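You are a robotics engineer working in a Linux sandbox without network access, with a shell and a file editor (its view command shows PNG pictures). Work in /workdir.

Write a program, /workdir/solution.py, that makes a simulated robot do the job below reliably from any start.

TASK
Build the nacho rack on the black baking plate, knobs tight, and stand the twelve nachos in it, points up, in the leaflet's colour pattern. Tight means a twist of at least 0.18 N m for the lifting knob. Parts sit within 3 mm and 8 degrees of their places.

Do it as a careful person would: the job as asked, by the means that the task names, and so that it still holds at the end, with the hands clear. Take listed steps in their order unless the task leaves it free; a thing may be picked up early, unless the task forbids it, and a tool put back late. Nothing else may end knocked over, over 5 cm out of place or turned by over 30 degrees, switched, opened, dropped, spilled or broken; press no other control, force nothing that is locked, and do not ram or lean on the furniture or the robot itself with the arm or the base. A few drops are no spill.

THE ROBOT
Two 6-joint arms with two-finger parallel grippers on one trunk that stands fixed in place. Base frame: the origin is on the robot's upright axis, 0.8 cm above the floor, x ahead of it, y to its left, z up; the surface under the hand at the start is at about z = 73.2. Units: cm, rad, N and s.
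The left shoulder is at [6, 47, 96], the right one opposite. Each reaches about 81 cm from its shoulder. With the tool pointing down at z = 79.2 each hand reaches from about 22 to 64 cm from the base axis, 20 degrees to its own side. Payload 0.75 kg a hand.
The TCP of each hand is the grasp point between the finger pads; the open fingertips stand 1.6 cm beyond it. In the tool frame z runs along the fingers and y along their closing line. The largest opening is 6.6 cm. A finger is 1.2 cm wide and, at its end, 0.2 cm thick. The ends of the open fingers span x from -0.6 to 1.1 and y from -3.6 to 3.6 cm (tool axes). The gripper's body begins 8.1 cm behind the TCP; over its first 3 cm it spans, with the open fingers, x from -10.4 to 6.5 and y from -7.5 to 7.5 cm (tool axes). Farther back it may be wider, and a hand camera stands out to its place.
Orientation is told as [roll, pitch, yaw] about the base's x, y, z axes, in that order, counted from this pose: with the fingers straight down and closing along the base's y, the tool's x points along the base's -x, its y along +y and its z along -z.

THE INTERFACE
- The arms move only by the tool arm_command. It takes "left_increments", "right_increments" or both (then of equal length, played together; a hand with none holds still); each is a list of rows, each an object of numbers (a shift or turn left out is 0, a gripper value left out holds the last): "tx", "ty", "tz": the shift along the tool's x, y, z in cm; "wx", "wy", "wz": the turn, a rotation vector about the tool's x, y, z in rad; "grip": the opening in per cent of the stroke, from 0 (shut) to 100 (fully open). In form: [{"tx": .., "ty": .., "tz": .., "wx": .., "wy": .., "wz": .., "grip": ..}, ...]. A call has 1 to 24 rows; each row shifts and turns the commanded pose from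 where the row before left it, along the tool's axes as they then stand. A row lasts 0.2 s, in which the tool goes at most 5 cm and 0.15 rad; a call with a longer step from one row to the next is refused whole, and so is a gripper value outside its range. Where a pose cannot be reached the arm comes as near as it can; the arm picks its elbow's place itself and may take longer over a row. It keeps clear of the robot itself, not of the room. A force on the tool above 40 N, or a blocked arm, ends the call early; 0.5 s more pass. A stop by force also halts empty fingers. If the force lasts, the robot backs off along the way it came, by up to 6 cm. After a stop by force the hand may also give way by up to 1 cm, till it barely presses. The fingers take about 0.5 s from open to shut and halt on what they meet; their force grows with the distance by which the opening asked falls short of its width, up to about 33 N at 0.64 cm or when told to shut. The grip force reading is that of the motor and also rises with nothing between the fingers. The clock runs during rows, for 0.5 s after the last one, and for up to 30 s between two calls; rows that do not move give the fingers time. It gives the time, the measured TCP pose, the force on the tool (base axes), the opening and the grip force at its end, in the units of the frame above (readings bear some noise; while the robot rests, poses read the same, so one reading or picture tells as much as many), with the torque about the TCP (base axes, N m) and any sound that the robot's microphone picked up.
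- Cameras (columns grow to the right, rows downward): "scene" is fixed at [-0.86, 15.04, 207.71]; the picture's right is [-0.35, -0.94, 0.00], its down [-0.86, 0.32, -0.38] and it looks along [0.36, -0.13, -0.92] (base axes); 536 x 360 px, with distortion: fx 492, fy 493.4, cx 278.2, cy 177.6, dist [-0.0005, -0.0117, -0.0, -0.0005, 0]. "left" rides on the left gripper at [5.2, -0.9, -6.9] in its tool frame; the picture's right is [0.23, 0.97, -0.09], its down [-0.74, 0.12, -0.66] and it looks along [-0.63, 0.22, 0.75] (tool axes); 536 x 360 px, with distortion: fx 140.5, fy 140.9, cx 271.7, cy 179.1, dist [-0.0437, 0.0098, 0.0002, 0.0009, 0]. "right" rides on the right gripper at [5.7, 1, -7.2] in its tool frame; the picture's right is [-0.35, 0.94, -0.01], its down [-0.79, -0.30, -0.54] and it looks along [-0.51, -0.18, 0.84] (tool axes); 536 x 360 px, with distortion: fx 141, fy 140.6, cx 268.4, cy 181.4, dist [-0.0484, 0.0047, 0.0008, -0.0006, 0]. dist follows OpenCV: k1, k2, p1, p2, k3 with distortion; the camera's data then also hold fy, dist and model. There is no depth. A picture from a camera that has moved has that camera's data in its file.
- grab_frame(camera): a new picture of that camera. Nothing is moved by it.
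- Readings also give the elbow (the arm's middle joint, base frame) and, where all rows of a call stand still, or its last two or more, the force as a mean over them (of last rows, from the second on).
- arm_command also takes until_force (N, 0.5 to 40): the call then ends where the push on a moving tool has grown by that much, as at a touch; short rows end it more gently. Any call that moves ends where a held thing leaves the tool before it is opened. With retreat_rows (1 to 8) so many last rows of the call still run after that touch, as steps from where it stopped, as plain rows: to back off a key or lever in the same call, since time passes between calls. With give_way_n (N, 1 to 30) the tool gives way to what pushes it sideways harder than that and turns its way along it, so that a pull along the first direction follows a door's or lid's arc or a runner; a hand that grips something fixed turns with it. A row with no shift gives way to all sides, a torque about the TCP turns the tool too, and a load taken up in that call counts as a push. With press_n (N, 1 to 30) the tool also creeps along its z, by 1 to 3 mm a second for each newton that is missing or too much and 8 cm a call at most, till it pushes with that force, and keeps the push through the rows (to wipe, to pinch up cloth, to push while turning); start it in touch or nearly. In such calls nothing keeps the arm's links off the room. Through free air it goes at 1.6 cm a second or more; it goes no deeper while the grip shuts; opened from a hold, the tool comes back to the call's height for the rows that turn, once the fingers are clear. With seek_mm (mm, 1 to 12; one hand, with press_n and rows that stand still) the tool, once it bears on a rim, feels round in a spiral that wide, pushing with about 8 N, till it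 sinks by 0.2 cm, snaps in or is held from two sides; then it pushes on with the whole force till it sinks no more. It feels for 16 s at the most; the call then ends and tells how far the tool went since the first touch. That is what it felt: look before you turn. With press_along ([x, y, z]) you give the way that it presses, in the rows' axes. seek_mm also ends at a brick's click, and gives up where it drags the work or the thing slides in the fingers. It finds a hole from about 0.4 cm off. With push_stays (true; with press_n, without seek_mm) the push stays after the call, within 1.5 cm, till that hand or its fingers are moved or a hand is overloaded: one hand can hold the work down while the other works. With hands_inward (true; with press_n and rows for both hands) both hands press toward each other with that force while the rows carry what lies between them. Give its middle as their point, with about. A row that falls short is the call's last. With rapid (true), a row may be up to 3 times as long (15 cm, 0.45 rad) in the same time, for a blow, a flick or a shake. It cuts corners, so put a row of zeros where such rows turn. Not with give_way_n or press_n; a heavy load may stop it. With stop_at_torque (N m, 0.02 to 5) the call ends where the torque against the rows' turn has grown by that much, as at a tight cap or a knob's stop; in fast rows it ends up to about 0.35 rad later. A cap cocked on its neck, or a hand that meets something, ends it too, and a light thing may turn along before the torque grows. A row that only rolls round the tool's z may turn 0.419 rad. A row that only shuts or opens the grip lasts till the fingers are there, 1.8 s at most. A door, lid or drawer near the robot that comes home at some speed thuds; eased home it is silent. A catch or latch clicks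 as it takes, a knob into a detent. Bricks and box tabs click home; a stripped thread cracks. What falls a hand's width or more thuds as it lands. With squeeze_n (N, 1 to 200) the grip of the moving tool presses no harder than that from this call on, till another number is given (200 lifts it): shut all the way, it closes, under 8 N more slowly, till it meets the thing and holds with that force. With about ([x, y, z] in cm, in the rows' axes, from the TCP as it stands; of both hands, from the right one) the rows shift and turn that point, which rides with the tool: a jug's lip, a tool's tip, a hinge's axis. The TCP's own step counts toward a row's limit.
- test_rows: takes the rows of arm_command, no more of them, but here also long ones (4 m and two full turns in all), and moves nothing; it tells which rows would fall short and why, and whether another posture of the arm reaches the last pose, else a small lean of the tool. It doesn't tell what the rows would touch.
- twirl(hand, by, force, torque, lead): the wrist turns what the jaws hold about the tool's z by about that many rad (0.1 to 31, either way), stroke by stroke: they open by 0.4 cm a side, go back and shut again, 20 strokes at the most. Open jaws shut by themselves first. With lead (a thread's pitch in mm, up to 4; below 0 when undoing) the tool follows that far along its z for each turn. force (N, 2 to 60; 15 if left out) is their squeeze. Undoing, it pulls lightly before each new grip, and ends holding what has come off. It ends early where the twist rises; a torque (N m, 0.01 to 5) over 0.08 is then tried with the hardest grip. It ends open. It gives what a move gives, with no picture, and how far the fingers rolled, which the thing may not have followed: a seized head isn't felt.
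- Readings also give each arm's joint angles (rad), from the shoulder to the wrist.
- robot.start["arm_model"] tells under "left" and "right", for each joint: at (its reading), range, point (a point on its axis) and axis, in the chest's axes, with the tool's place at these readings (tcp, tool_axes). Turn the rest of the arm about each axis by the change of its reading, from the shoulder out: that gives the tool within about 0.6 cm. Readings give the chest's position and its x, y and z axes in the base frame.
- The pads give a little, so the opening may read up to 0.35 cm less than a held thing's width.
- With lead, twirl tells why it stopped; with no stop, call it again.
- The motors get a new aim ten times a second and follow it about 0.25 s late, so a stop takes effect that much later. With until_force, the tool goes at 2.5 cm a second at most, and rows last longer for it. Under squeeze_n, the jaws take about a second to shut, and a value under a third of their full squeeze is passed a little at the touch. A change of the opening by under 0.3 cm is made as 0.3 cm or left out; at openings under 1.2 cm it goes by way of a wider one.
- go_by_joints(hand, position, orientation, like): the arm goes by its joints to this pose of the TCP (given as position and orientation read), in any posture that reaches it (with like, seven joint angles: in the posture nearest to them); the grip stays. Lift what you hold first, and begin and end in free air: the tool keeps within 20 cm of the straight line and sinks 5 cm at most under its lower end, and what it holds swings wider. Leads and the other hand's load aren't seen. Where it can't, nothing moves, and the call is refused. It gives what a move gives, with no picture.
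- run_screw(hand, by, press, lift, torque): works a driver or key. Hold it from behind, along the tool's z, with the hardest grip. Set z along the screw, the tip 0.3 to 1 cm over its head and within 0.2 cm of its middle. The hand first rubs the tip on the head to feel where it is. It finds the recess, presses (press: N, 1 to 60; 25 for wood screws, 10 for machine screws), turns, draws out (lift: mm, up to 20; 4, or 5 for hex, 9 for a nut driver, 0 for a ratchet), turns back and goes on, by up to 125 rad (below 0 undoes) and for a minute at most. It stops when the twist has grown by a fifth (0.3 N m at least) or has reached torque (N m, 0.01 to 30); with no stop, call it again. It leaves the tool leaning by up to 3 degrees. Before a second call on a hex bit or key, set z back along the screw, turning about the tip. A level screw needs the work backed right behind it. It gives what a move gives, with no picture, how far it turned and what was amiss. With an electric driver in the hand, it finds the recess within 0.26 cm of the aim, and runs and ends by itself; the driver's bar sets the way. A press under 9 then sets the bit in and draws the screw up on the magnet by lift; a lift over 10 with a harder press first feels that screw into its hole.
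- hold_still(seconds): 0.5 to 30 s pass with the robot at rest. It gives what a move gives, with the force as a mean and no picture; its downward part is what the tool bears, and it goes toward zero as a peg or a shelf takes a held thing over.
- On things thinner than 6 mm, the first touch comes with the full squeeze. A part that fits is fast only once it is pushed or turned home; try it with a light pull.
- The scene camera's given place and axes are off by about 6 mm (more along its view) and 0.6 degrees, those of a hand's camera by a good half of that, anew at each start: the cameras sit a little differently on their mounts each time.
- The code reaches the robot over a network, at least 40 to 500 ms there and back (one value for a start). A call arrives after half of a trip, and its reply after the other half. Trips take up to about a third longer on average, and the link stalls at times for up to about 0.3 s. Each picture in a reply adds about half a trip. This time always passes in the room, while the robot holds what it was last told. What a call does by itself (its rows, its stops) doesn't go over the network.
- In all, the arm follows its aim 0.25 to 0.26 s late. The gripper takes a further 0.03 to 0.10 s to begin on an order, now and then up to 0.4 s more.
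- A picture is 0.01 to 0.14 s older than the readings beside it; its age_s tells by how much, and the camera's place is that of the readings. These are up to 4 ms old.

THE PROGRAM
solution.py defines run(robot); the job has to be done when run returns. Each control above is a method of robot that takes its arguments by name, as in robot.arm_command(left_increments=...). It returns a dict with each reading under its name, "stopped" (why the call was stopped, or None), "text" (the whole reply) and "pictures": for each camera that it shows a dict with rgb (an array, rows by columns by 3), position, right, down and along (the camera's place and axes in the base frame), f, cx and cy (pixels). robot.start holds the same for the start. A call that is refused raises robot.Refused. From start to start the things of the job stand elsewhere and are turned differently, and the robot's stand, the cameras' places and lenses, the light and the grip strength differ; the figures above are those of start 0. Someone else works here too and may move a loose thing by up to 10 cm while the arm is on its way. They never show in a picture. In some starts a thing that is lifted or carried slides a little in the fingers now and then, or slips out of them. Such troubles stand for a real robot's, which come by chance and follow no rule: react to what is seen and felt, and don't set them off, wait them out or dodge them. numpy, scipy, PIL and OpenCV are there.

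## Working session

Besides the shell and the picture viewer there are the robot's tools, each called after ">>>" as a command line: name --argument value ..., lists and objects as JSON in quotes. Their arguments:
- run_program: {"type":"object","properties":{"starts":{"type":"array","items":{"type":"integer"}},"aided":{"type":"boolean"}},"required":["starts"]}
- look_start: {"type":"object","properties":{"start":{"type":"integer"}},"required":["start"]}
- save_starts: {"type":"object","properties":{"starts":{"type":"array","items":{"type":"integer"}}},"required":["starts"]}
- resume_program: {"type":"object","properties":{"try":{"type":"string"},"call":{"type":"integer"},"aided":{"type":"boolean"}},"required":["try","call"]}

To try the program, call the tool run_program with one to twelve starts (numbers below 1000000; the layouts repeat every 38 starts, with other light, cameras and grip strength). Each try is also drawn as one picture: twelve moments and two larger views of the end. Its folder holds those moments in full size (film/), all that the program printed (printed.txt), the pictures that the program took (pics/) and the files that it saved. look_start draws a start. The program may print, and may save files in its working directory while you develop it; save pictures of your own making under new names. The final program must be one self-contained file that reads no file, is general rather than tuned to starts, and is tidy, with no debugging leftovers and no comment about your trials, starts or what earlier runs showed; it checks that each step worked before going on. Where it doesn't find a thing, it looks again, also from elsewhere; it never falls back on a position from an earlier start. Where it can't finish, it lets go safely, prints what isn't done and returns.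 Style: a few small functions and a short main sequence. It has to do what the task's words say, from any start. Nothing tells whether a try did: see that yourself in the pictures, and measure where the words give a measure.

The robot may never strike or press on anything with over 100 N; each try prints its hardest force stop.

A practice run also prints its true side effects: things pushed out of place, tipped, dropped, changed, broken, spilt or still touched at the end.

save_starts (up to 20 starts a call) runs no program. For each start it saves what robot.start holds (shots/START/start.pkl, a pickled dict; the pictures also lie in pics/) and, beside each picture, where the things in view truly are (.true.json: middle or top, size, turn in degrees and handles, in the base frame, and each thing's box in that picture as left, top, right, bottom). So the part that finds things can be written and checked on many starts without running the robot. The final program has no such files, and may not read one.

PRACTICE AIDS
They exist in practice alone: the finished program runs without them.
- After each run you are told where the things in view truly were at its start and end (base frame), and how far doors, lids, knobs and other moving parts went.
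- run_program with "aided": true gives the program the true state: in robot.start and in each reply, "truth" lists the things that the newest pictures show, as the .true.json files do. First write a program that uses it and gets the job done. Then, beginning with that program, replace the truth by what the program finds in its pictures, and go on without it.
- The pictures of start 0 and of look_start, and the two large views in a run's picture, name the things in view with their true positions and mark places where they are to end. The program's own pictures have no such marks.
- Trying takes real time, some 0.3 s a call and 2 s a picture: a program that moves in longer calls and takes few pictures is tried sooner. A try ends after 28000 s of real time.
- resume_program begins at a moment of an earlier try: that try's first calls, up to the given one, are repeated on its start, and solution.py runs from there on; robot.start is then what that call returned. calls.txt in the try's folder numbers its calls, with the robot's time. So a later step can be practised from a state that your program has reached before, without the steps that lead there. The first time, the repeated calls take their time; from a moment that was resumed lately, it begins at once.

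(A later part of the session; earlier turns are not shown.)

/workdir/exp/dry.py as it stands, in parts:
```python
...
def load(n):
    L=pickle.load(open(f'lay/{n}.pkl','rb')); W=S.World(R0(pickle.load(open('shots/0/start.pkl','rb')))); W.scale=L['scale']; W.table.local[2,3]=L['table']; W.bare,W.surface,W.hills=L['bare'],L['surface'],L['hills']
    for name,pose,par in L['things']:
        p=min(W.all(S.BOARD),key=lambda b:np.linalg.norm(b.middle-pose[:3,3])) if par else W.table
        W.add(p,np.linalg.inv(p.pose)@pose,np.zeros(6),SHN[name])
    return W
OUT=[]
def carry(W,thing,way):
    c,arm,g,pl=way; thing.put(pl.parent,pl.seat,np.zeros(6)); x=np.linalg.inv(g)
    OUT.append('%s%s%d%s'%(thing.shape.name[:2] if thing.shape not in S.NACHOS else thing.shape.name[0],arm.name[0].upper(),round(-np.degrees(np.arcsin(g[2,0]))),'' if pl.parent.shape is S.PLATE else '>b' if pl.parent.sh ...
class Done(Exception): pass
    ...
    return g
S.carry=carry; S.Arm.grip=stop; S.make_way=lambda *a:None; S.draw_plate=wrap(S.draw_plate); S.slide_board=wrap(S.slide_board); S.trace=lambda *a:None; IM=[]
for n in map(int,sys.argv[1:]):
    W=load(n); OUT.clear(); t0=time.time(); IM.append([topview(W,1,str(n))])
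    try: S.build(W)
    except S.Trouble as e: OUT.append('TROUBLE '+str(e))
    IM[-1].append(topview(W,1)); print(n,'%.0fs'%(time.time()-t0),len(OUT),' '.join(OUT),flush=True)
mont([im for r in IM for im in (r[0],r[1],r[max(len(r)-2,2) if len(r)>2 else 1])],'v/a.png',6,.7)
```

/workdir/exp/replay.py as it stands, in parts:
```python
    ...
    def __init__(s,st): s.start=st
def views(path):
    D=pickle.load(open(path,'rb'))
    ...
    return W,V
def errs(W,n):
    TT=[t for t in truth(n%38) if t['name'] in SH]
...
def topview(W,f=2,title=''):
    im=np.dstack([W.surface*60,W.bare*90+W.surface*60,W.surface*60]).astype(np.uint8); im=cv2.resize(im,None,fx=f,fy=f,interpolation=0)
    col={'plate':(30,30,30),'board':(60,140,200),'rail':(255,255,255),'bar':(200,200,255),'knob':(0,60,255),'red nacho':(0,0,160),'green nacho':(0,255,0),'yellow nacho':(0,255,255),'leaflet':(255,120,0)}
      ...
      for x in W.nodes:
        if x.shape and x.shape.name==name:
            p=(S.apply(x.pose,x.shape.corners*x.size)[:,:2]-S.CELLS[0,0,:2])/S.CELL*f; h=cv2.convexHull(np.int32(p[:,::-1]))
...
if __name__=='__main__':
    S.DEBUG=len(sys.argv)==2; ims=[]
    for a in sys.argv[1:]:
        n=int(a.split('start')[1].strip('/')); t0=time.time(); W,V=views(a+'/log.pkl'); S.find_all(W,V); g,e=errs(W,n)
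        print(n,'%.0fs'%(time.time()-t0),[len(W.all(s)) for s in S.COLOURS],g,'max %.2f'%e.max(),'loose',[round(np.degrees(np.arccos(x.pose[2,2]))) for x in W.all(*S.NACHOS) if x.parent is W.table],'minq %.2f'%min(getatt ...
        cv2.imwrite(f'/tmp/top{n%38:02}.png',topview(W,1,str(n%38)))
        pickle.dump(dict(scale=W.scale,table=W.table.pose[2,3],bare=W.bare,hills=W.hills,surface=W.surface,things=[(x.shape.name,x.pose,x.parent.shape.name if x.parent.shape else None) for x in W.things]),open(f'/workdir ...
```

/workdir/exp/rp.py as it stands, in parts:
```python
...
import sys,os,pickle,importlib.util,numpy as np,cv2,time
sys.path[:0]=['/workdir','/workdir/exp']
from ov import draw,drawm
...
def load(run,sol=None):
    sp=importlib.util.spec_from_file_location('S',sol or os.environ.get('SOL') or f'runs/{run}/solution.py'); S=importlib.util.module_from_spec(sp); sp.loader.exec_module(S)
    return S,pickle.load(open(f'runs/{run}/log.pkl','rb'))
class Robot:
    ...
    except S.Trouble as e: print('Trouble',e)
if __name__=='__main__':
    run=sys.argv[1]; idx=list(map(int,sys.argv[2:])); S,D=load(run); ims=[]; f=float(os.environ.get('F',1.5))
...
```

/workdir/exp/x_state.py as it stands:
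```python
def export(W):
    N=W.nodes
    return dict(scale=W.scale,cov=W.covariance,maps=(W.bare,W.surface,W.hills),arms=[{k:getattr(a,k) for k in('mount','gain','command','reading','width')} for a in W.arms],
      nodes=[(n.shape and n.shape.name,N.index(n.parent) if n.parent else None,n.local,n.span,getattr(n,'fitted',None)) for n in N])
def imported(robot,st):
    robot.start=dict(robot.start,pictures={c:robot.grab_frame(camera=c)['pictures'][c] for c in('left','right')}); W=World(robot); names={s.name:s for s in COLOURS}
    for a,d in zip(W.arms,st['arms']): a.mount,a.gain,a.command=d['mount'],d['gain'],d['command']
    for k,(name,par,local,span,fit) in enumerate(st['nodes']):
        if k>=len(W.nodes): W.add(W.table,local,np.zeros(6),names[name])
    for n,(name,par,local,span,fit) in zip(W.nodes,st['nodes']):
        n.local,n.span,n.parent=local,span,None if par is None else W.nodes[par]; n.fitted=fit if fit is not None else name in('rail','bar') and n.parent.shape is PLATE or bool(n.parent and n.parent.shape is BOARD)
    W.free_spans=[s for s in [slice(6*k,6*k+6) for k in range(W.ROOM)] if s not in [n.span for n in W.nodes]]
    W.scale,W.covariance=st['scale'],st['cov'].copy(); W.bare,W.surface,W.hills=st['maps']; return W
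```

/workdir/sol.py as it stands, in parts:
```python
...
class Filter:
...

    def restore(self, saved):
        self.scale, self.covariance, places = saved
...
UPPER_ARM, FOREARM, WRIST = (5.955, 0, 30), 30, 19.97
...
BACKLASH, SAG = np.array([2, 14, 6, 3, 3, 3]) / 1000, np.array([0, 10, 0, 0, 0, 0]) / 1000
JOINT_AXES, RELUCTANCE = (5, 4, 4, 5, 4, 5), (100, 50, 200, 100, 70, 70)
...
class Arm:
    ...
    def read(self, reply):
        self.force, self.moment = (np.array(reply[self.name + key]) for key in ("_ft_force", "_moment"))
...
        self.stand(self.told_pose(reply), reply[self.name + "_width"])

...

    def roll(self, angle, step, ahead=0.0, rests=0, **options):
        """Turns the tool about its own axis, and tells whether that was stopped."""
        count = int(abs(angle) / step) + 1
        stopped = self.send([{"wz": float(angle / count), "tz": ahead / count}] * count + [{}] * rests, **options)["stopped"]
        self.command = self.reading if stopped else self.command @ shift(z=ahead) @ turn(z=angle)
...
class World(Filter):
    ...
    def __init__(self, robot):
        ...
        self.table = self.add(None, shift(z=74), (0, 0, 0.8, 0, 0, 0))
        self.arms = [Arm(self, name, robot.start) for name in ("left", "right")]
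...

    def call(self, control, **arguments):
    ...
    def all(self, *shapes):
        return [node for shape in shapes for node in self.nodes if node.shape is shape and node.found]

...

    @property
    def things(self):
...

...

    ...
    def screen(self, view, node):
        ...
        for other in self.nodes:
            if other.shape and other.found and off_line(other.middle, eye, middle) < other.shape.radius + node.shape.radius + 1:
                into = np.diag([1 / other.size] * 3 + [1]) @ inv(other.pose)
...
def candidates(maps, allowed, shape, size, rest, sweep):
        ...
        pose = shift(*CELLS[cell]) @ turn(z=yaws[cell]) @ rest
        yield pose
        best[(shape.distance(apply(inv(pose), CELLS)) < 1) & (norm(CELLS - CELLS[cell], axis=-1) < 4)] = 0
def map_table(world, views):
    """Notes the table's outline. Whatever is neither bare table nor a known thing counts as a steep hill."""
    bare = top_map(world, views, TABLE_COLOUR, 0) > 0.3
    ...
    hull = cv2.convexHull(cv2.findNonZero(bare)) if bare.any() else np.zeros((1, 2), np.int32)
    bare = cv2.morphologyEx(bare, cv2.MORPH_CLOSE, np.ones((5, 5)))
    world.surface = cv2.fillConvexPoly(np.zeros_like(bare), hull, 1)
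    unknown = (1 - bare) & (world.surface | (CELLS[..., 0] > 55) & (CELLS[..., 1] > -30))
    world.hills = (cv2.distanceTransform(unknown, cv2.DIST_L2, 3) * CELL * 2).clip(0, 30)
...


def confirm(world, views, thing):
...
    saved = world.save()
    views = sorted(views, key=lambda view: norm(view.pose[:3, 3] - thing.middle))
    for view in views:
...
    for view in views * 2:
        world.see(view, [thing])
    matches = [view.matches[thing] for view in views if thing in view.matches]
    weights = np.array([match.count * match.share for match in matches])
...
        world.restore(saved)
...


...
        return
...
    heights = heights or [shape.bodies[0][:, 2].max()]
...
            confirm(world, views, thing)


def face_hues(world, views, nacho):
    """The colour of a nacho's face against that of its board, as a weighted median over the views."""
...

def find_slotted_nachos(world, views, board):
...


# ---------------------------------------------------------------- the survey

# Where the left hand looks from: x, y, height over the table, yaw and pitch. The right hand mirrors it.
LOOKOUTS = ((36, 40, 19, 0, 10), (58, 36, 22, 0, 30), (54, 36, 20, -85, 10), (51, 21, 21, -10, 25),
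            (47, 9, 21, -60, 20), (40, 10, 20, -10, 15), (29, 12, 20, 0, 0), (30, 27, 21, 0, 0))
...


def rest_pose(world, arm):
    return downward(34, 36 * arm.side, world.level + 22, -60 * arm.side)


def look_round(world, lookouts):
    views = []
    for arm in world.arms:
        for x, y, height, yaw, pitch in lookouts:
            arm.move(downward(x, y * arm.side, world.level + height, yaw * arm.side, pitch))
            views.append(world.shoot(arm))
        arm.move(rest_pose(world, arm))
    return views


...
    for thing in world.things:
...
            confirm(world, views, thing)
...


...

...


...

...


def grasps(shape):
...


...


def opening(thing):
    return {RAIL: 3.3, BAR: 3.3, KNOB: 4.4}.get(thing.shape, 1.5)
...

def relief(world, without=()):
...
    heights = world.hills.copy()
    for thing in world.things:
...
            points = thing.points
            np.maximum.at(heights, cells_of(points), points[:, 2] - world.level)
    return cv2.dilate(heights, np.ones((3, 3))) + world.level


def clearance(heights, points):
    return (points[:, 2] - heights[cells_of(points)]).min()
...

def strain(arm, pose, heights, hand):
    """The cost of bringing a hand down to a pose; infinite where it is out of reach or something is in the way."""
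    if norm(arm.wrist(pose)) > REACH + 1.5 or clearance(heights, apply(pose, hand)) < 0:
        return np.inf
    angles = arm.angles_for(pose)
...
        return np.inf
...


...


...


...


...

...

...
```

```bash
cd /workdir && python - <<'E'
from ed import *
# ---- filter with a fixed set of nodes
sub('src/d_world.py','''    """A frame whose place on its parent is estimated, with or without a shape."""

    def __init__(self, world, parent, local, doubt, shape=None):
        self.world, self.shape, self.joint = world, shape, np.eye(4)
        self.span = world.free_spans.pop()
''','''    """A frame whose place on its parent is estimated, with or without a shape. `fitted` marks a part in its seat."""

    def __init__(self, world, parent, local, doubt, shape=None):
        self.world, self.shape, self.joint = world, shape, np.eye(4)
        self.span = slice(6 * len(world.nodes), 6 * len(world.nodes) + 6)
''','''        for part in self.world.nodes:
            if part.fitted and part.parent is self and part.shape not in NACHOS:''','''        for part in self.parts:
            if part.fitted and part.shape not in NACHOS:''',
'''    @property
    def held(self):
        return self.parent.shape is PALM
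''','''    @property
    def parts(self):
        return [node for node in self.world.nodes if node.parent is self]

    @property
    def held(self):
        return self.parent.shape is PALM

    @property
    def found(self):
        return self.shape not in COLOURS or self.parent is not None and self.parent.found
''','''    def fade(self''','''    def lose(self):
        self.put(None, np.eye(4), np.zeros(6))

    def fade(self''','''    ROOM = 56
''','''    ROOM = 46
''','''        self.free_spans = [slice(6 * k, 6 * k + 6) for k in range(self.ROOM)]
''','','''    def remove(self, node):
        self.nodes.remove(node)
        self.free_spans.append(node.span)

''','')
sub('src/b_shapes.py','''box(4.2, 8, -20, -7.5)''','''box(4.2, 8.3, -20, -7.5)''','''COLOURS = {''','''RACK_COLOUR = (-0.1, -0.1, -0.1), (0.09, 0.11, 1.0)
COLOURS = {''','''    NACHOS[2]: ((0.08, -0.74, -0.1), (0.12, 0.17, 0.6)),
}
''','''    NACHOS[2]: ((0.08, -0.74, -0.1), (0.12, 0.17, 0.6)),
}
# The same for what stands in a board's slot, taken against the board's own colour.
SLOT_COLOURS = {
    NACHOS[0]: ((0.51, 0.4, -0.56), (0.1, 0.14, 0.2)),
    NACHOS[1]: ((-0.33, -0.22, -0.61), (0.06, 0.08, 0.2)),
    NACHOS[2]: ((-0.02, -0.21, -0.32), (0.07, 0.08, 0.2)),
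    None: ((-0.03, 0.03, 0.02), (0.05, 0.06, 0.15)),
}
COUNTS = dict(zip(COLOURS, (1, 2, 4, 2, 2, 4, 4, 4)))
''')
sub('src/f_scene.py','''        self.arms = [Arm(self, name, robot.start) for name in ("left", "right")]
''','''        self.arms = [Arm(self, name, robot.start) for name in ("left", "right")]
        self.plate, *_ = [self.add(None, np.eye(4), np.zeros(6), shape) for shape in COUNTS for _ in range(COUNTS[shape])]
        self.hills, self.homes = np.zeros(CELLS.shape[:2], np.float32), {}
''','''if node.shape is shape]

''','''if node.shape is shape and node.found]

    def lost(self, *shapes):
        return [node for node in self.nodes if node.shape in shapes and not node.parent]

''','''            if other.shape and off_line(''','''            if other.shape and other.found and off_line(''')
sub('src/g_find.py','''    world.hills[CELLS[..., 0] < 17] = 84.5 - world.level
''','''    world.hills[CELLS[..., 0] < 19] = 0
    world.hills[CELLS[..., 0] < 16] = PLATFORM[1] - world.level
''','''    world.bare = cv2.morphologyEx(bare, cv2.MORPH_CLOSE, np.ones((5, 5)))
''','''    bare = cv2.morphologyEx(bare, cv2.MORPH_CLOSE, np.ones((5, 5)))
''','(1 - world.bare)','(1 - bare)','"""Notes which cells are bare table, but for the known things, and which lie within its outline."""','"""Notes the table\'s outline. Whatever is neither bare table nor a known thing counts as a steep hill."""')
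cut('src/g_find.py','def confirm(','def face_hues','''def confirm(world, views, thing):
    """Matches a thing in all views, and gives it up as lost unless they bear it out."""
    saved = world.save()
    views = sorted(views, key=lambda view: norm(view.pose[:3, 3] - thing.middle))
    for view in views:
        view.matches.pop(thing, None)
    for view in views * 2:
        world.see(view, [thing])
    matches = [view.matches[thing] for view in views if thing in view.matches]
    weights = np.array([match.count * match.share for match in matches])
    quality = weights @ [match.quality for match in matches] / (weights.sum() + 3)
    trace("  confirm", thing.shape.name, thing.pose[:3, 3], quality, weights.sum())
    if quality < 0.62 or not any(match.sound for match in matches):
        world.restore(saved)
        thing.lose()


def find(world, views, shape, rest=np.eye(4), heights=None, colour=None, sweep=90, lean=0):
    """Looks on the table for the lost things of a shape."""
    if not world.lost(shape):
        return
    tries, wide = 3 * len(world.lost(shape)) + 5, 0.25 + shape.radius / 25
    heights = heights or [shape.bodies[0][:, 2].max()]
    maps = {height: top_map(world, views, colour or COLOURS[shape], height * world.scale) for height in heights}
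    poses = (pose for pose in candidates(maps, world.surface, shape, world.scale, rest, sweep)
             if all(other.distance(apply(world.table.pose @ pose, shape.middle)) > 0.1 for other in world.things))
    for pose in itertools.islice(poses, tries):
        for thing in world.lost(shape)[:1]:
            thing.put(world.table, pose, (wide, wide, 0, lean * DEG, 0, (2 + 25 / shape.radius) * DEG))
            confirm(world, views, thing)


''')
sub('src/g_find.py','yield pose, best.max()','yield pose')
cut('src/g_find.py','def find_slotted_nachos',None,'''def find_slotted_nachos(world, views, board):
    """Shares the lost nachos out among a board's slots by their colours; slots may stay empty."""
    lost = world.lost(*NACHOS)
    probes = [Node(world, board, world.sized(slot), np.zeros(6), NACHOS[0]) for slot in BOARD_SLOTS]
    world.nodes += probes
    hues = [face_hues(world, views, probe) for probe in probes]
    del world.nodes[-len(probes):]
    means, widths = zip(*[SLOT_COLOURS[nacho.shape] for nacho in lost], *[SLOT_COLOURS[None]] * len(probes))
    for slot, k in zip(*linear_sum_assignment(norm((np.array(hues)[:, None] - means) / widths, axis=2))):
        trace("  slot", np.array(hues[slot]), k < len(lost) and lost[k].shape.name)
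        if k < len(lost):
            lost[k].fit(board, probes[slot].local)


''')
sub('src/d_world.py','    ROOM = 46','    ROOM = 47','''    def lose(self):''','''    def fit(self, parent, local):
        self.put(parent, local, np.zeros(6))
        self.fitted = True

    def lose(self):''')
sub('src/e_arm.py','''BACKLASH, SAG =''','''PLATFORM = 17.1, 84.8  # The arms keep clear of their platform, out to this x and up to this z.
BACKLASH, SAG =''')
open('src/h_survey.py','w').write('''# ---------------------------------------------------------------- the survey

# Where the left hand looks from: x, y, height over the table, yaw and pitch. The right hand mirrors it.
LOOKOUTS = ((36, 40, 19, 0, 10), (58, 36, 22, 0, 30), (54, 36, 20, -85, 10), (51, 21, 21, -10, 25),
            (47, 9, 21, -60, 20), (40, 10, 20, -10, 15), (29, 12, 20, 0, 0), (30, 27, 21, 0, 0))
MORE_LOOKOUTS = ((44, 45, 16, -30, 10), (50, 30, 16, -130, 0), (44, 16, 16, -120, 10), (32, 6, 16, -130, 15),
                 (28, 22, 16, -90, 0), (32, 38, 16, -140, 10))


def rest_pose(world, arm):
    return downward(34, 36 * arm.side, world.level + 22, -60 * arm.side)


def look_round(world, lookouts):
    views = []
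    for arm in world.arms:
        for x, y, height, yaw, pitch in lookouts:
            arm.move(downward(x, y * arm.side, world.level + height, yaw * arm.side, pitch))
            views.append(world.shoot(arm))
        arm.move(rest_pose(world, arm))
    return views


def recheck(world, views):
    """Gives up as lost whatever is no longer where it was on the table."""
    for thing in world.things:
        if thing.parent is world.table:
            thing.loosen(PLAY_LYING / 4)
            confirm(world, views, thing)
        elif thing.parent.shape is BOARD:
            thing.lose()


def inspect_rack(world, views):
    """Checks the nachos in the rack, and the parts on the plate that had not settled."""
    for part in world.plate.parts:
        place = Place(world.plate, world.sized(part.local, 1 / world.scale))
        if part.shape in NACHOS and part.fitted:
            part.put(world.plate, part.local, IN_SLOT)
            confirm(world, views, part)
            if part.found and place.miss(part) < 0.6:
                trace("  racked", step_of(inv(place.pose) @ part.pose))
                part.fit(world.plate, place.seat)
        elif not part.fitted:
            part.loosen(PLAY_SEATED)
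            confirm(world, views, part)


def find_all(world, views):
    stances = [(arm.reading, arm.width) for arm in world.arms]
    balance(world, views)
    recheck(world, views)
    map_table(world, views)
    find(world, views, PLATE, rest=turn(z=-90 * DEG), colour=world.plate.parts and RACK_COLOUR)
    for shape in (BOARD, RAIL, BAR):
        find(world, views, shape)
    find(world, views, KNOB, heights=[2.3], sweep=0)
    if world.plate.found:
        inspect_rack(world, views)
    for board in world.all(BOARD):
        find_slotted_nachos(world, views, board)
    for shape in NACHOS:
        find(world, views, shape, heights=[1.9, 2.8], lean=4)
    for view in views:
        world.see(view)
    map_table(world, views)
    for arm, stance in zip(world.arms, stances):
        arm.stand(*stance)
    trace("FOUND", [len(world.all(shape)) for shape in COUNTS], world.scale)


def survey(world):
    """Looks over the whole table, and once more from elsewhere if anything is missing."""
    views = look_round(world, LOOKOUTS)
    find_all(world, views)
    if world.lost(*COUNTS):
        find_all(world, views + look_round(world, MORE_LOOKOUTS))


''')
sub('src/f_scene.py','''    def sized(self, pose):
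        return shift(*pose[:3, 3] * (self.scale - 1)) @ pose''','''    def sized(self, pose, scale=None):
        return shift(*pose[:3, 3] * ((scale or self.scale) - 1)) @ pose''')
# ---- planner
cut('src/i_plan.py','def grasp_at(','def opening(','''def grasp_at(x, y, low, yaw, pitch, lean=0):
    """A pose of the tool with its pads at a spot and its fingertips down to a height; a lean tips its closing line."""
    pose = downward(0, 0, 0, 0, pitch) @ shift(x=-0.27 * (pitch != 0), z=-1.0)
    pose = shift(z=-apply(pose, FINGERS[1].bodies[0])[:, 2].min()) @ pose
    return shift(x, y, low) @ turn(z=yaw * DEG) @ turn(x=lean * DEG) @ pose


def grasps(shape):
    """The ways to hold a shape, as pairs of a cost and a pose of the tool."""
    spots, bites = [0], [(0, 1.7, 0), (1.8, 2.3, 0)]  # A bite is a cost, the fingertips' height and a lean.
    if shape is KNOB:
        bites = [(0, 1.4, 0)]
    elif shape is RAIL:
        spots, bites = (-3, 0, 3, -6, -9, 6), [(0, 0.5, 0)] + [(abs(lean) / 6, 0.8, lean) for lean in (10, -10, 19, -19, 26, -26)]
    elif shape is BAR:
        spots, bites = (-2.5, 0, 2.5, -5.5, 5.5), [(0, 0.2, 0), (4, 0.42, 10), (4, 0.42, -10)]
    pitches, yaws = (0, -10, 10, -20, 20, -30, 30, 40, 50), range(0, 360, 30 if shape is KNOB else 180)
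    return sorted(((cost + (pitch / 30) ** 2 + (max(abs(x + 1.5), 1.5) / 4) ** 2, turn(z=yaw * DEG) @ grasp_at(x, 0, low, 0, pitch, lean))
                   for x, (cost, low, lean), pitch, yaw in itertools.product(spots, bites, pitches, yaws)), key=cost_of)


def suits(grasp, shape, place):
    """Parts go into their places only from a square grip, and a knob only from the tool's axis."""
    on_axis = grasp[2, 2] < -0.997 and norm(grasp[:2, 3]) < 0.3
    return not place.depth or abs(grasp[2, 1]) < 0.1 and (on_axis or shape is not KNOB)


''')
cut('src/i_plan.py','def relief(','def clearance','''def relief(world, without=()):
    """The heights of all that stands on the table, a little widened."""
    heights = world.hills.copy()
    for thing in world.things:
        if not (thing.held or thing in without):
            points = thing.points
            np.maximum.at(heights, cells_of(points), points[:, 2] - world.level)
    return cv2.dilate(heights, np.ones((3, 3))) + world.level


''')
cut('src/i_plan.py','def strain(','def free_spots','''def strain(arm, pose, heights, hand):
    """The cost of bringing a hand down to a pose; infinite where it is out of reach or something is in the way."""
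    if norm(arm.wrist(pose)) > REACH + 1.5 or clearance(heights, apply(pose, hand)) < 0:
        return np.inf
    angles = arm.angles_for(pose)
    told = arm.pose_of(angles)
    far = norm(arm.wrist(told) + (0, 0, 2))
    if far > REACH or far < 22 or angles[1] > 1.2 or angles[4] > 2.1 or abs(angles[5]) > 2.9:
        return np.inf
    if told[0, 3] < 40 and (apply(told, hand)[:, ::2] < PLATFORM).all(1).any():
        return np.inf
    return (max(far - 57, 0) / 3) ** 2 + 0.05 * angles[5] ** 2


def holds_at(world, thing, pose, heights):
    """The ways in which a thing could be taken at a pose, as cost, arm and grasp, best first."""
    hand, holds = hand_points(opening(thing)), []
    for arm in world.arms:
        ways = ((cost + strain(arm, pose @ grasp, heights, hand), arm, grasp) for cost, grasp in GRASPS[thing.shape])
        holds += itertools.islice((way for way in ways if way[0] < np.inf), 60)
    return sorted(holds, key=cost_of)


def holds_of(world, thing):
    held = [(0, arm, inv(thing.local)) for arm in world.arms if arm.load is thing]
    return held or holds_at(world, thing, thing.pose, relief(world, [thing]))


def best_way(thing, holds, place, heights):
    """The cheapest way to set a thing on a place with one of some holds."""
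    best, hand = NO_WAY, hand_points(opening(thing))
    turns = [(turned, turned.pose) for turned in place.turns(thing.shape)]
    for (cost, arm, grasp), (turned, pose) in itertools.product(holds, turns):
        if cost < best.cost and suits(grasp, thing.shape, place):
            best = min(best, Way(cost + strain(arm, pose @ grasp, heights, hand), thing, arm, grasp, turned), key=cost_of)
    return best


''')
cut('src/i_plan.py','def free_slots',None,'''def free_slots(world):
    """The empty slots in the rack, from the near row on, and those in the boards."""
    places = [place for row in nacho_places(world)[::-1] for place in row]
    places += [Place(board, slot, 1.0) for board in world.all(BOARD) for slot in BOARD_SLOTS]
    return [place for place in places if not place.sitter(*NACHOS)]


def way_aside(world, thing, kept_free=np.False_):
    """The best way to lay a thing somewhere on the table from where it is easy to take again."""
    holds, heights, ways = holds_of(world, thing), relief(world, [thing]), [NO_WAY]
    for k, spot in enumerate(itertools.islice(free_spots(world, thing, kept_free), 20)):
        way = best_way(thing, holds, spot, heights)
        if way.cost + 0.2 * k < ways[-1].cost:
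            again = [cost for cost, _, _ in holds_at(world, thing, shift(x=-0.7) @ spot.pose, heights)] + [9]
            ways.append(min(ways[-1], way._replace(cost=way.cost + 0.2 * k + 2 * again[0]), key=cost_of))
    return ways[-1]


def way_to(world, thing, places, relayed):
    """The best way for a thing to one of some places, or else its first leg, to where the thing can be taken anew."""
    holds, heights = holds_of(world, thing), relief(world, [thing])
    best = min((best_way(thing, holds, place, heights) for place in places), key=cost_of)
    stops = free_slots(world) if thing.shape in NACHOS else free_spots(world, thing, np.False_)
    for stop in itertools.islice(stops, 24 if relayed and holds else 0):
        leg = best_way(thing, holds, stop, heights)
        cost = leg.cost + RELAY_COST * (1 + (stop.parent.shape is BOARD))
        if cost + 0.5 < best.cost:
            again = holds_at(world, thing, stop.pose, heights)
            cost += min(best_way(thing, again, place, heights).cost for place in places)
            best = min(best, leg._replace(cost=cost), key=cost_of)
    return best


GRASPS = {shape: grasps(shape) for shape in (RAIL, BAR, KNOB, *NACHOS)}


''')
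sub('src/i_plan.py','''REACH, HOVER = 59.9, 4.0
''','''REACH, HOVER, RELAY_COST = 59.9, 4.0, 3
Way = collections.namedtuple("Way", "cost thing arm grasp place")
NO_WAY = Way(np.inf, None, None, None, None)
cost_of = operator.itemgetter(0)
''')
sub('src/a_geometry.py','import itertools\n','import collections\nimport itertools\nimport operator\n')
# ---- skills
sub('src/j_skills.py','< thickness + 0.3:','< thickness + 0.5:','''    thickness = np.ptp(thing.shape.corners[:, 1]) * thing.size
    if not max(0.05, thickness - 0.45) < arm.width < thickness + 0.5:
''','''    if not grips(arm, thing):
''','''def check_grip(''','''def grips(arm, thing):
    thickness = np.ptp(thing.shape.corners[:, 1]) * thing.size
    return max(0.05, thickness - 0.45) < arm.width < thickness + 0.5


def check_grip(''','''    return above < (0.75 if thing.shape is KNOB else 0.35)
''','''    return -0.35 < above < (0.75 if thing.shape is KNOB else 0.35) and abs(error[1]) < 0.5
''','''    watched = [node for node in (thing, place.parent) if node.shape]
    entry''','''    watched = [thing, place.parent] if place.depth else []
    entry''','''        if off < 0.2 or not place.depth:
''','''        if not suits(inv(thing.local), thing.shape, place):
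            raise Trouble(f"the {thing.shape.name} has shifted in the hand")
        if off < 0.2 or not place.depth:
''','''        knob.put(place.parent, shift(z=0.2) @ place.seat, spread(0.02, 0.3, 0.3, 0))
''','''        knob.put(place.parent, shift(z=0.2) @ place.seat, spread(0.02, 0.3, 0.3, 0))
        place.parent.loosen(PLAY_LYING / 50)
''','''    thing.fitted = thing.shape in NACHOS
    arm.move(shift(z=HOVER) @ arm.tool.pose, pace=1.0)
    check_present(arm, thing)
''','''    thing.fitted = thing.shape in NACHOS and place.depth > 0
    arm.move(shift(z=HOVER) @ arm.tool.pose, pace=1.0)
    check_present(arm, thing, thing.parent)
''','''        thing.put(place.parent, place.seat, np.zeros(6))
        thing.fitted = True
''','''        thing.fit(place.parent, place.seat)
''','''    watched = [node for node in (thing, thing.parent) if node.shape]
    close_in(arm, lambda: arm.tool.pose @ inv(grasp), lambda: thing.pose, 2, 0.15, watched)''','''    close_in(arm, lambda: arm.tool.pose @ inv(grasp), lambda: thing.pose, 2, 0.2, [thing, thing.parent])''',
'''    view = arm.world.look(arm, *things)
''','''    things = [thing for thing in things if thing.shape]
    view = arm.world.look(arm, *things)
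''')
cut('src/j_skills.py','def twist','def tighten','''def twist(arm):
    """Twists a seated knob bit by bit, and tells whether it has come to stand well over the twist that is asked."""
    arm.grip(0, squeeze_n=200)
    for count in range(25):
        if arm.rolled > 2.95 or arm.roll(0.05, 0.03, rests=2) or count > 5 and arm.moment[2] < 0.1:
            break
        trace("twist", "%.3f" % arm.rolled, arm.moment, arm.force, arm.width)
        if arm.moment[2] > TIGHT:
            return True
    return False


''')
sub('src/j_skills.py','LIGHT, FIRM = 5, 8\n','LIGHT, FIRM = 5, 8\nTIGHT = 0.35  # N m: the 0.18 that is asked, with room for the friction in the reading.\n')
sub('src/e_arm.py','ahead=0.0, **options):','ahead=0.0, rests=0, **options):','* count, **options)','* count + [{}] * rests, **options)')
cut('src/j_skills.py','def carry(','    trace("CARRY"','''def carry(world, way):
    _, thing, arm, grasp, place = way
''')
open('src/j_skills.py','a').write('''def back_off(world):
    """Frees the hands of whatever they do not carry, lifts them clear, and lays down any part of the rack."""
    for arm in world.arms:
        load = arm.load
        if load and not grips(arm, load):
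            load.lose()
        elif load and load.shape is KNOB and world.plate.distance(load.pose[:3, 3]) < 0.1:
            load.put(world.plate, inv(world.plate.pose) @ load.pose, np.zeros(6))
        if not arm.load:
            arm.grip(arm.width + 1.2 * arm.squeezing)
        if arm.tool.pose[2, 3] < world.level + 12:
            arm.move(shift(z=6) @ arm.tool.pose, pace=1.0)
    for arm in world.arms:
        if arm.load and arm.load.shape not in NACHOS:
            lay_aside(world, arm.load)
    make_way(world)
    for arm in world.arms:
        if not arm.load:
            arm.grip(6.6)


def lay_aside(world, thing, kept_free=np.False_):
    way = way_aside(world, thing, kept_free)
    if way.cost < np.inf:
        carry(world, way)


''')
sub('src/e_arm.py','''        self.stand(self.told_pose(reply)''','''        self.squeezing = reply[self.name + "_gripper_force"] > 5
        self.stand(self.told_pose(reply)''')
cut('src/k_slide.py','            holds, without = holds_at(world, other','def draw_plate','''            lay_aside(world, other, lane)


''')
sub('src/k_slide.py','relief(world, [thing, *movable])','relief(world, [thing, *thing.parts, *movable])','relief(world, [board])','relief(world, [board, *board.parts])',
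'''    plate, = world.all(PLATE)
''','''    plate = world.plate
''','''        found.append((cost + 0.7 * sum(lane[cells].any() for cells in loose), goal))''','''        found.append((cost + sum(price * lane[cells].any() for price, cells in loose), goal))''',
'''    loose = [cells_of(other.points[::9]) for other in movable]
''','''    loose = [(0.7, cells_of(other.points[::9])) for other in movable]
    loose += [(20, cells_of(nacho.points)) for nacho in world.all(*NACHOS) if nacho.parent is world.table]
''','key=lambda pair: pair[0]','key=cost_of')
cut('src/k_slide.py','def fetch_board',None,'''def fetch_board(world, board):
    """Slides a board nearer if any of its nachos is out of reach."""
    slots = np.array([nacho.local for nacho in board.parts])

    def unreach(pose):
        return ((wrist_gaps(world, pose @ slots, 25 * DEG).min(0) - 57.5).clip(0) ** 2).sum()

    if len(slots) and wrist_gaps(world, board.pose @ slots, 25 * DEG).min(0).max() > 58.7:
        goal = berths(world, board, unreach)[0]
        if unreach(goal) < unreach(board.pose) - 0.5:
            world.homes.setdefault(board, board.pose)
            slide_board(world, board, goal)


def strayed_boards(world):
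    """The boards that are still away from where they stood, the last moved first."""
    return [board for board, home in list(world.homes.items())[::-1] if board.found
            and (norm((board.pose - home)[:2, 3]) > 3 or abs(np.sin(yaw_of(board.pose @ inv(home)))) > 0.33)]


''')
sub('src/k_slide.py','''    way = arm.route([pose @ handle for pose in between(board.pose, goal, 2)], 0.9)
''','''    lead = shift(*(goal - board.pose)[:2, 3] * 1.3 / max(1, norm((goal - board.pose)[:2, 3])))
    way = arm.route([pose @ handle for pose in between(board.pose, lead @ goal, 2)], 0.9)
''')
sub('src/m_task.py','world.all(PLATE)[0]','world.plate')
cut('src/m_task.py','def fill(',None,'''def easiest_way(world, things, wanted):
    """The best way to bring one of some things to a place that wants its shape; relays are the second choice."""
    for relayed in (False, True):
        jobs = [(thing, [place for shape, place in wanted if shape is thing.shape]) for thing in things]
        best = min((way_to(world, thing, places, relayed) for thing, places in jobs if places), key=cost_of, default=NO_WAY)
        if best.cost < RELAY_COST + 2:
            break
    return best


def fill(world, needs):
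    """Brings a part to each empty place. What is in a hand goes first, and loose nachos go before boards are slid."""
    for _ in range(12):
        wanted = [(shape, place) for shape, place in needs if not place.sitter(shape)]
        if not wanted:
            return
        settled = [place.sitter(shape) for shape, place in needs]
        free = [thing for thing in world.things if thing not in settled]
        held = [thing for thing in free if thing.held]
        way = easiest_way(world, held or [thing for thing in free if thing.parent.shape is not BOARD], wanted)
        if way is NO_WAY and wanted[0][0] in NACHOS and not held:
            for board in world.all(BOARD):
                fetch_board(world, board)
            way = easiest_way(world, free, wanted)
        if way is NO_WAY:
            break
        carry(world, way)
    raise Trouble(f"no {wanted[0][0].name} can be brought to its place")


def build(world):
    if not world.plate.found:
        raise Trouble("the plate is not to be seen")
    fetch_plate(world)
    for needs in itertools.accumulate(steps(world)):
        fill(world, needs)


def undone(world):
    """What is still to do, in words."""
    if not world.plate.found:
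        return ["the plate is not to be seen"]
    gaps = [f"a {shape.name} is not in its place" for step in steps(world) for shape, place in step if not place.sitter(shape)]
    return gaps + ["a board is not back in its place" for _ in strayed_boards(world)]


def tidy(world):
    for board in strayed_boards(world):
        slide_board(world, board, world.homes[board])


def attempt(world, *actions):
    """Does some actions in turn, and tells whether they all worked."""
    try:
        for action in actions:
            action(world)
    except (Trouble, world.robot.Refused) as trouble:
        trace("TROUBLE", trouble)
        print("Trouble:", trouble)
        return False
    return True


def run(robot):
    world = World(robot)
    for _ in range(ROUNDS):
        if attempt(world, back_off, survey):
            if not undone(world):
                print("The rack is built and loaded.")
                return
            attempt(world, build, tidy)
    attempt(world, back_off, tidy)
    attempt(world, back_off)
    print("Not done:", "; ".join(undone(world)) or "the last check")


''')
sub('src/m_task.py','RED, GREEN, YELLOW = NACHOS\n','ROUNDS = 6\nRED, GREEN, YELLOW = NACHOS\n')
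sub('exp/x_main.py','def run(robot):','job=run\ndef run(robot):')
E
OUT=sol.py ./build.sh; python lint.py sol.py 1 | head
```

```text
UNDEFINED trace in confirm
UNDEFINED trace in find_slotted_nachos
UNDEFINED trace in inspect_rack
UNDEFINED trace in find_all
UNDEFINED trace in close_in
UNDEFINED trace in check_present
UNDEFINED trace in take
UNDEFINED trace in lower
UNDEFINED trace in feel_in
UNDEFINED trace in twist
```

```bash
cd /workdir && python - <<'E'
from ed import *
cut('src/h_survey.py','def recheck','def find_all','''def recheck(world, views):
    """Gives up as lost whatever is no longer where it was. Nachos in slots are always looked for anew."""
    for thing in world.things:
        if thing.shape in NACHOS and thing.parent.shape in (BOARD, PLATE):
            thing.lose()
        elif thing.found and not (thing.fitted or thing.held):
            thing.loosen(world.play(thing) / 4)
            confirm(world, views, thing)


def find_racked_nachos(world, views):
    """Tries the lost nachos in the rack's slots, first in those that are meant for their colour."""
    meant = [pair for step in steps(world) for pair in step if pair[0] in NACHOS]
    for shape, place in meant + [(shape, place) for other, place in meant for shape in NACHOS if shape is not other]:
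        if world.lost(shape) and not place.sitter(*NACHOS):
            nacho = world.lost(shape)[0]
            nacho.put(world.plate, place.seat, IN_SLOT)
            confirm(world, views, nacho)
            if nacho.found:
                trace("  racked", step_of(inv(place.pose) @ nacho.pose))
            if nacho.found and place.miss(nacho) < 0.7:
                nacho.fit(world.plate, place.seat)


''')
sub('src/h_survey.py','''    if world.plate.found:
        inspect_rack(world, views)
    for board in world.all(BOARD):
        find_slotted_nachos(world, views, board)
''','''    for board in world.all(BOARD):
        find_slotted_nachos(world, views, board)
    if world.plate.found and world.plate.parts:
        find_racked_nachos(world, views)
''')
cut('src/k_slide.py','def draw_plate','    for arm in handles:\n        arm.grip(0)','''def plate_handles(world, goal, width):
    """For each arm a pose on a post or knob, one at each end of the plate."""
    plate, choices = world.plate, []
    heights = relief(world, [plate] + [part for part in plate.parts if part.shape is KNOB])
    for arm, x in itertools.product(world.arms, (-END, END)):
        stacked = sum(part.shape in (BAR, KNOB) and part.local[0, 3] * x > 0 for part in plate.parts)
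        for y in [0] if stacked else (ROWS[0], 0, ROWS[3]):
            spot = np.multiply((x, y, 2.0 + 1.3 * stacked), plate.size)
            handles = [((pitch / 40) ** 2 + abs(y) / 10, grasp_at(*spot, yaw * arm.side - yaw_of(plate.pose) / DEG, pitch))
                       for pitch, yaw in grid((0, 20, 30, 40, 50), range(-90, -19, 15))]
            cost, handle = best_handle(arm, plate, goal, handles, heights, width)
            choices.append((cost - 0.1 * arm.side * apply(plate.pose, spot)[1], arm, x, handle))
    pairs = [(a[0] + b[0], {a[1]: a[3], b[1]: b[3]}) for a, b in itertools.combinations(choices, 2)
             if a[1] is not b[1] and a[2] != b[2]]
    cost, handles = min(pairs, key=cost_of)
    if cost == np.inf:
        raise Trouble("the plate is out of reach")
    return handles


def draw_plate(world, plate, goal):
    """Takes the plate with both hands and draws it over the table."""
    width = 4.2 if any(part.shape is KNOB for part in plate.parts) else 2.0
    handles = plate_handles(world, goal, width)
    for arm, handle in handles.items():
        arm.grip(width)
        reach_for(arm, plate, handle)
''')
sub('src/k_slide.py','''        arm.grip(0)
        trace("post", arm.width)
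''','''        arm.grip(0, squeeze_n=200)
        trace("post", arm.width)
        if arm.width < 0.2:
            raise Trouble(f"the {arm.name} hand has missed the plate's post")
''','arm.grip(2.5)','arm.grip(width + 0.5)','def best_handle(world, arm','def best_handle(arm','best_handle(world, arm','best_handle(arm',
'''        return 0.25 * (gaps - 58).clip(0, 1.5).sum() + 2 * (gaps.min(0) - 56).clip(0).sum() + 3 * max(gaps.max(0).min() - 57, 0)
''','''        too_far, too_near = (gaps.min(0) - 56).clip(0).sum(), (28 - (pose @ slots)[:, 0, 3]).clip(0).sum()
        return 0.25 * (gaps - 58).clip(0, 1.5).sum() + 2 * (too_far + too_near) + 3 * max(gaps.max(0).min() - 57, 0)
''')
cut('exp/x_state.py','def export',None,'''def export(W):
    N=W.nodes
    return dict(scale=W.scale,cov=W.covariance,maps=(W.surface,W.hills),arms=[{k:getattr(a,k) for k in('mount','gain','command','reading','width')} for a in W.arms],homes={N.index(b):h for b,h in getattr(W,'homes',{}).items()},
      nodes=[(n.shape and n.shape.name,N.index(n.parent) if n.parent else None,n.local,n.span,n.fitted) for n in N])
def restore(W,st):
    left=list(W.nodes); M=[]
    for name,*_ in st['nodes']: M.append(next(n for n in left if (n.shape and n.shape.name)==name)); left.remove(M[-1])
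    for a,d in zip(W.arms,st['arms']): a.mount,a.gain,a.command=d['mount'],d['gain'],d['command']; a.stand(d['reading'],d['width'])
    for n,(name,par,local,span,fit) in zip(M,st['nodes']): n.local,n.parent,n.fitted=local,None if par is None else M[par],fit
    i=np.r_[tuple(n.span for n in M)+(-1,)]; j=np.r_[tuple(n[3] for n in st['nodes'])+(-1,)]
    W.covariance[:]=0; W.covariance[np.ix_(i,i)]=st['cov'][np.ix_(j,j)]
    W.scale=st['scale']; W.surface,W.hills=st['maps']; W.homes={M[k]:h for k,h in st['homes'].items()}; return W
def imported(robot,st):
    robot.start=dict(robot.start,pictures={c:robot.grab_frame(camera=c)['pictures'][c] for c in('left','right')}); return restore(World(robot),st)
''')
cut('exp/replay.py','def views(','def errs','''S.trace=lambda *a:None
def show(*a): print(*[('%.2f'%x if isinstance(x,float) else x) for x in a])
def views(path,W=None,lo=0,n=16):
    from rp import dec
    D=pickle.load(open(path,'rb'))
    if 'pics' in D:
        k=int(path.split('start')[1].split('/')[0]); n=99
        D=dict(start=pickle.load(open(f'/workdir/shots/{k}/start.pkl','rb')),log=[e for p in D['pics'] if p['cam']!='scene' for e in [('a',{},p['st']),('grab_frame',dict(camera=p['cam']),dict(pictures={p['cam']:p['pic']}))]])
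    W=W or S.World(R0(D['start'])); V=[]
    for name,kw,rep in D['log'][lo:D.get('n')]:
        if name=='grab_frame':
            if list(rep['pictures'].values())[0]['rgb'].ndim<3: rep=dec(rep)
            arm=W.arms[kw['camera']=='right']; V.append(S.View(arm,rep['pictures'][arm.name]))
            if len(V)>=n: break
        elif 'left_position' in rep:
            for a in W.arms: a.read(rep)
    return W,V
''')
sub('exp/replay.py','W.bare*90+W.surface*60','(W.hills==0)*W.surface*90+W.surface*60','S.DEBUG=len(sys.argv)==2; ims=[]','ims=[]\n    if len(sys.argv)==2: S.trace=show',"bare=W.bare,","",",'minq %.2f'%min(getattr(x,'q',1) for x in W.things)","","if x.shape and x.shape.name==name:","if x.shape and x.found and x.shape.name==name:","views(a+'/log.pkl')","views(a+'/log.pkl',n=int(__import__('os').environ.get('N',16)))")
sub('exp/dry.py',"W.bare,W.surface,W.hills=L['bare'],L['surface'],L['hills']","W.surface,W.hills=L['surface'],L['hills']","W.add(p,np.linalg.inv(p.pose)@pose,np.zeros(6),SHN[name])","x=W.lost(SHN[name])[0]; x.fit(p,np.linalg.inv(p.pose)@pose); x.fitted=bool(par)",
"def carry(W,thing,way):\n    c,arm,g,pl=way; thing.put(pl.parent,pl.seat,np.zeros(6)); x=np.linalg.inv(g)","def carry(W,way):\n    c,thing,arm,g,pl=way; thing.put(pl.parent,pl.seat,np.zeros(6)); thing.fitted=pl.depth>0",
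"'' if pl.parent.shape is S.PLATE","'/%d>t'%np.degrees(np.arcsin(g[2,1])) if abs(g[2,1])>.01 else '' if pl.parent.shape is S.PLATE","try: S.build(W)","try: S.build(W); S.tidy(W)")
E
cat > exp/sv.py <<'E'
# sv.py RUN CALL [NVIEWS]: state of RUN at CALL -> current sol.py, then find_all on the next views
import sys; sys.path[:0]=['/workdir/exp']
import rp, replay as R, pickle
def state(run,call):
    O,D=rp.load(run); box=[]; exec(open('/workdir/exp/x_state.py').read().split('def restore')[0],O.__dict__); c=O.World.call
    def call_(W,*a,**k): box[:]=[W]; return c(W,*a,**k)
    O.World.call=call_; rp.replay(O,D,call,lambda *a:None); return O.export(box[-1])
def world(run,call):
    exec(open('/workdir/exp/x_state.py').read(),R.S.__dict__)
    return R.S.restore(R.S.World(R.R0(pickle.load(open('/workdir/shots/0/start.pkl','rb')))),state(run,call))
if __name__=='__main__':
    run,call=sys.argv[1],int(sys.argv[2]); W=world(run,call); R.S.trace=R.show
    W,V=R.views(f'runs/{run}/log.pkl',W,call,int((sys.argv+[16])[3]))
    if rp.os.environ.get('MOVE'): W.plate.local=R.S.shift(6,5)@W.plate.local
    R.S.find_all(W,V); R.mont([R.drawm(R.S,v,1) for v in V],'v/a.png',4)
E
cat > exp/mkstate.py <<'E'
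# mkstate.py RUN CALL -> /tmp/state.py (embedded world state for resume_program)
import sys,zlib,base64,pickle,sv
open('/tmp/state.py','w').write('import zlib,base64\nSTATE=pickle.loads(zlib.decompress(base64.b64decode(%r)))\n'%base64.b64encode(zlib.compress(pickle.dumps(sv.state(sys.argv[1],int(sys.argv[2]))))))
E
OUT=sol.py ./build.sh; L=(runs/006_start* runs/007_start{1,2}); (python exp/replay.py ${L[@]:0:7} > /tmp/h1 & python exp/replay.py ${L[@]:7} > /tmp/h2; wait); cat /tmp/h1 /tmp/h2; tail -3 runs/017_start1/trace.txt; time MOVE=1 python exp/sv.py 017_start1 387
```

```text
0 8s [1, 2, 4, 2, 2, 4, 4, 4] [-0.1   0.12  0.3   0.21] max 0.12 loose [1]
10 8s [1, 2, 4, 2, 2, 4, 4, 4] [ 0.1  -0.   -0.05  0.1 ] max 0.11 loose [0]
14 8s [1, 2, 4, 2, 2, 4, 4, 4] [-0.15  0.05 -0.    0.05] max 1.33 loose [1]
17 8s [1, 2, 4, 2, 2, 4, 4, 4] [ 0.04 -0.06  0.2  -0.02] max 0.07 loose [0]
21 13s [1, 2, 3, 2, 2, 4, 4, 4] [ 0.14  0.02  0.09 -0.4 ] max 5.70 loose []
22 8s [1, 2, 4, 2, 2, 4, 4, 4] [ 0.05 -0.31  0.02 -0.19] max 0.10 loose [3]
25 7s [1, 2, 4, 2, 1, 4, 4, 4] [-0.04  0.25  0.28  0.28] max 0.09 loose []
27 10s [1, 2, 4, 2, 2, 4, 4, 3] [-0.02 -0.05  0.07 -0.24] max 0.14 loose []
29 8s [1, 2, 4, 2, 1, 4, 4, 4] [-0.26 -0.36 -0.   -0.35] max 0.19 loose [2]
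32 8s [1, 2, 4, 2, 2, 4, 4, 4] [ 0.1  -0.08  0.01  0.  ] max 0.11 loose []
35 8s [1, 2, 4, 2, 2, 4, 4, 4] [-0.14 -0.12 -0.06 -0.05] max 0.13 loose []
4 8s [1, 2, 4, 2, 2, 4, 4, 4] [0.07 0.02 0.2  0.06] max 0.13 loose []
1 9s [1, 2, 4, 2, 2, 4, 4, 4] [-0.12 -0.31 -0.18 -0.41] max 0.14 loose []
2 8s [1, 2, 4, 2, 2, 4, 4, 4] [0.19 0.06 0.16 0.05] max 0.18 loose []
382 t1123 lower 0.04 [-0.06 0.02 -0.00 0.50 -0.67 0.02] [1.20 -0.70 2.20]
386 t1128   see red nacho None
386 t1128 left 0.00 [0.00 0.00 0.00 0.00 0.00 0.00]
  confirm plate [46.35  6.17 74.73] 0.16 1674.39
  confirm board [50.33 24.8  74.73] 0.95 332.89
  confirm board [ 60.28 -23.58  74.73] 0.99 438.37
  confirm plate [40.41  1.15 74.73] 0.87 2039.31
  slot [ 0.6   0.56 -0.58] red nacho
  slot [ 0.02 -0.01 -0.1 ] False
  slot [ 0.61  0.57 -0.56] red nacho
  slot [-0.04  0.05  0.05] False
  slot [ 0.01 -0.02 -0.04] False
  slot [-0.03  0.03 -0.04] False
  slot [-0.01  0.01  0.02] False
  slot [ 0.   -0.24 -0.31] yellow nacho
  slot [ 0.   -0.22 -0.37] yellow nacho
  slot [-0.04  0.05  0.06] False
  slot [-0.34 -0.33 -0.68] green nacho
  slot [-0.34 -0.28 -0.78] green nacho
  confirm red nacho [45.3   7.99 76.16] 0.94 134.45
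  racked [ 0.    0.02 -0.    0.02 -0.   -0.  ]
  confirm green nacho [46.16  2.05 76.15] 0.62 124.83
  racked [-0.03 -0.01 -0.    0.02  0.   -0.  ]
  confirm yellow nacho [47.1  -4.15 76.16] 0.87 123.43
  racked [ 0.2  -0.01  0.    0.01 -0.    0.01]
  confirm yellow nacho [41.42  7.45 76.16] 0.90 105.96
  racked [-0.05 -0.01  0.01 -0.01 -0.   -0.  ]
  confirm red nacho [42.3   1.44 76.15] 0.82 103.06
  racked [-0.01 -0.03 -0.   -0.    0.    0.02]
  confirm green nacho [44.19 -3.75 75.66] 0.55 156.21
  confirm green nacho [37.58  6.82 76.15] 0.00 136.71
  confirm green nacho [34.64  0.27 76.15] 0.00 134.00
  confirm green nacho [38.48  0.85 76.15] 0.00 143.00
  confirm green nacho [39.38 -5.11 76.15] 0.00 130.13
  confirm green nacho [33.74  6.24 76.15] 0.00 99.05
  confirm green nacho [35.54 -5.69 76.15] 0.00 132.87
  confirm green nacho [44.6  -3.73 74.73] 0.53 100.48
  confirm green nacho [ 64.2  -27.1   74.72] 0.07 0.83
  confirm green nacho [ 60.   -27.1   74.72] 0.49 2.92
FOUND [1, 2, 4, 2, 2, 4, 3, 4] 1.02
real	0m25.102s
user	0m33.669s
sys	0m0.204s
```

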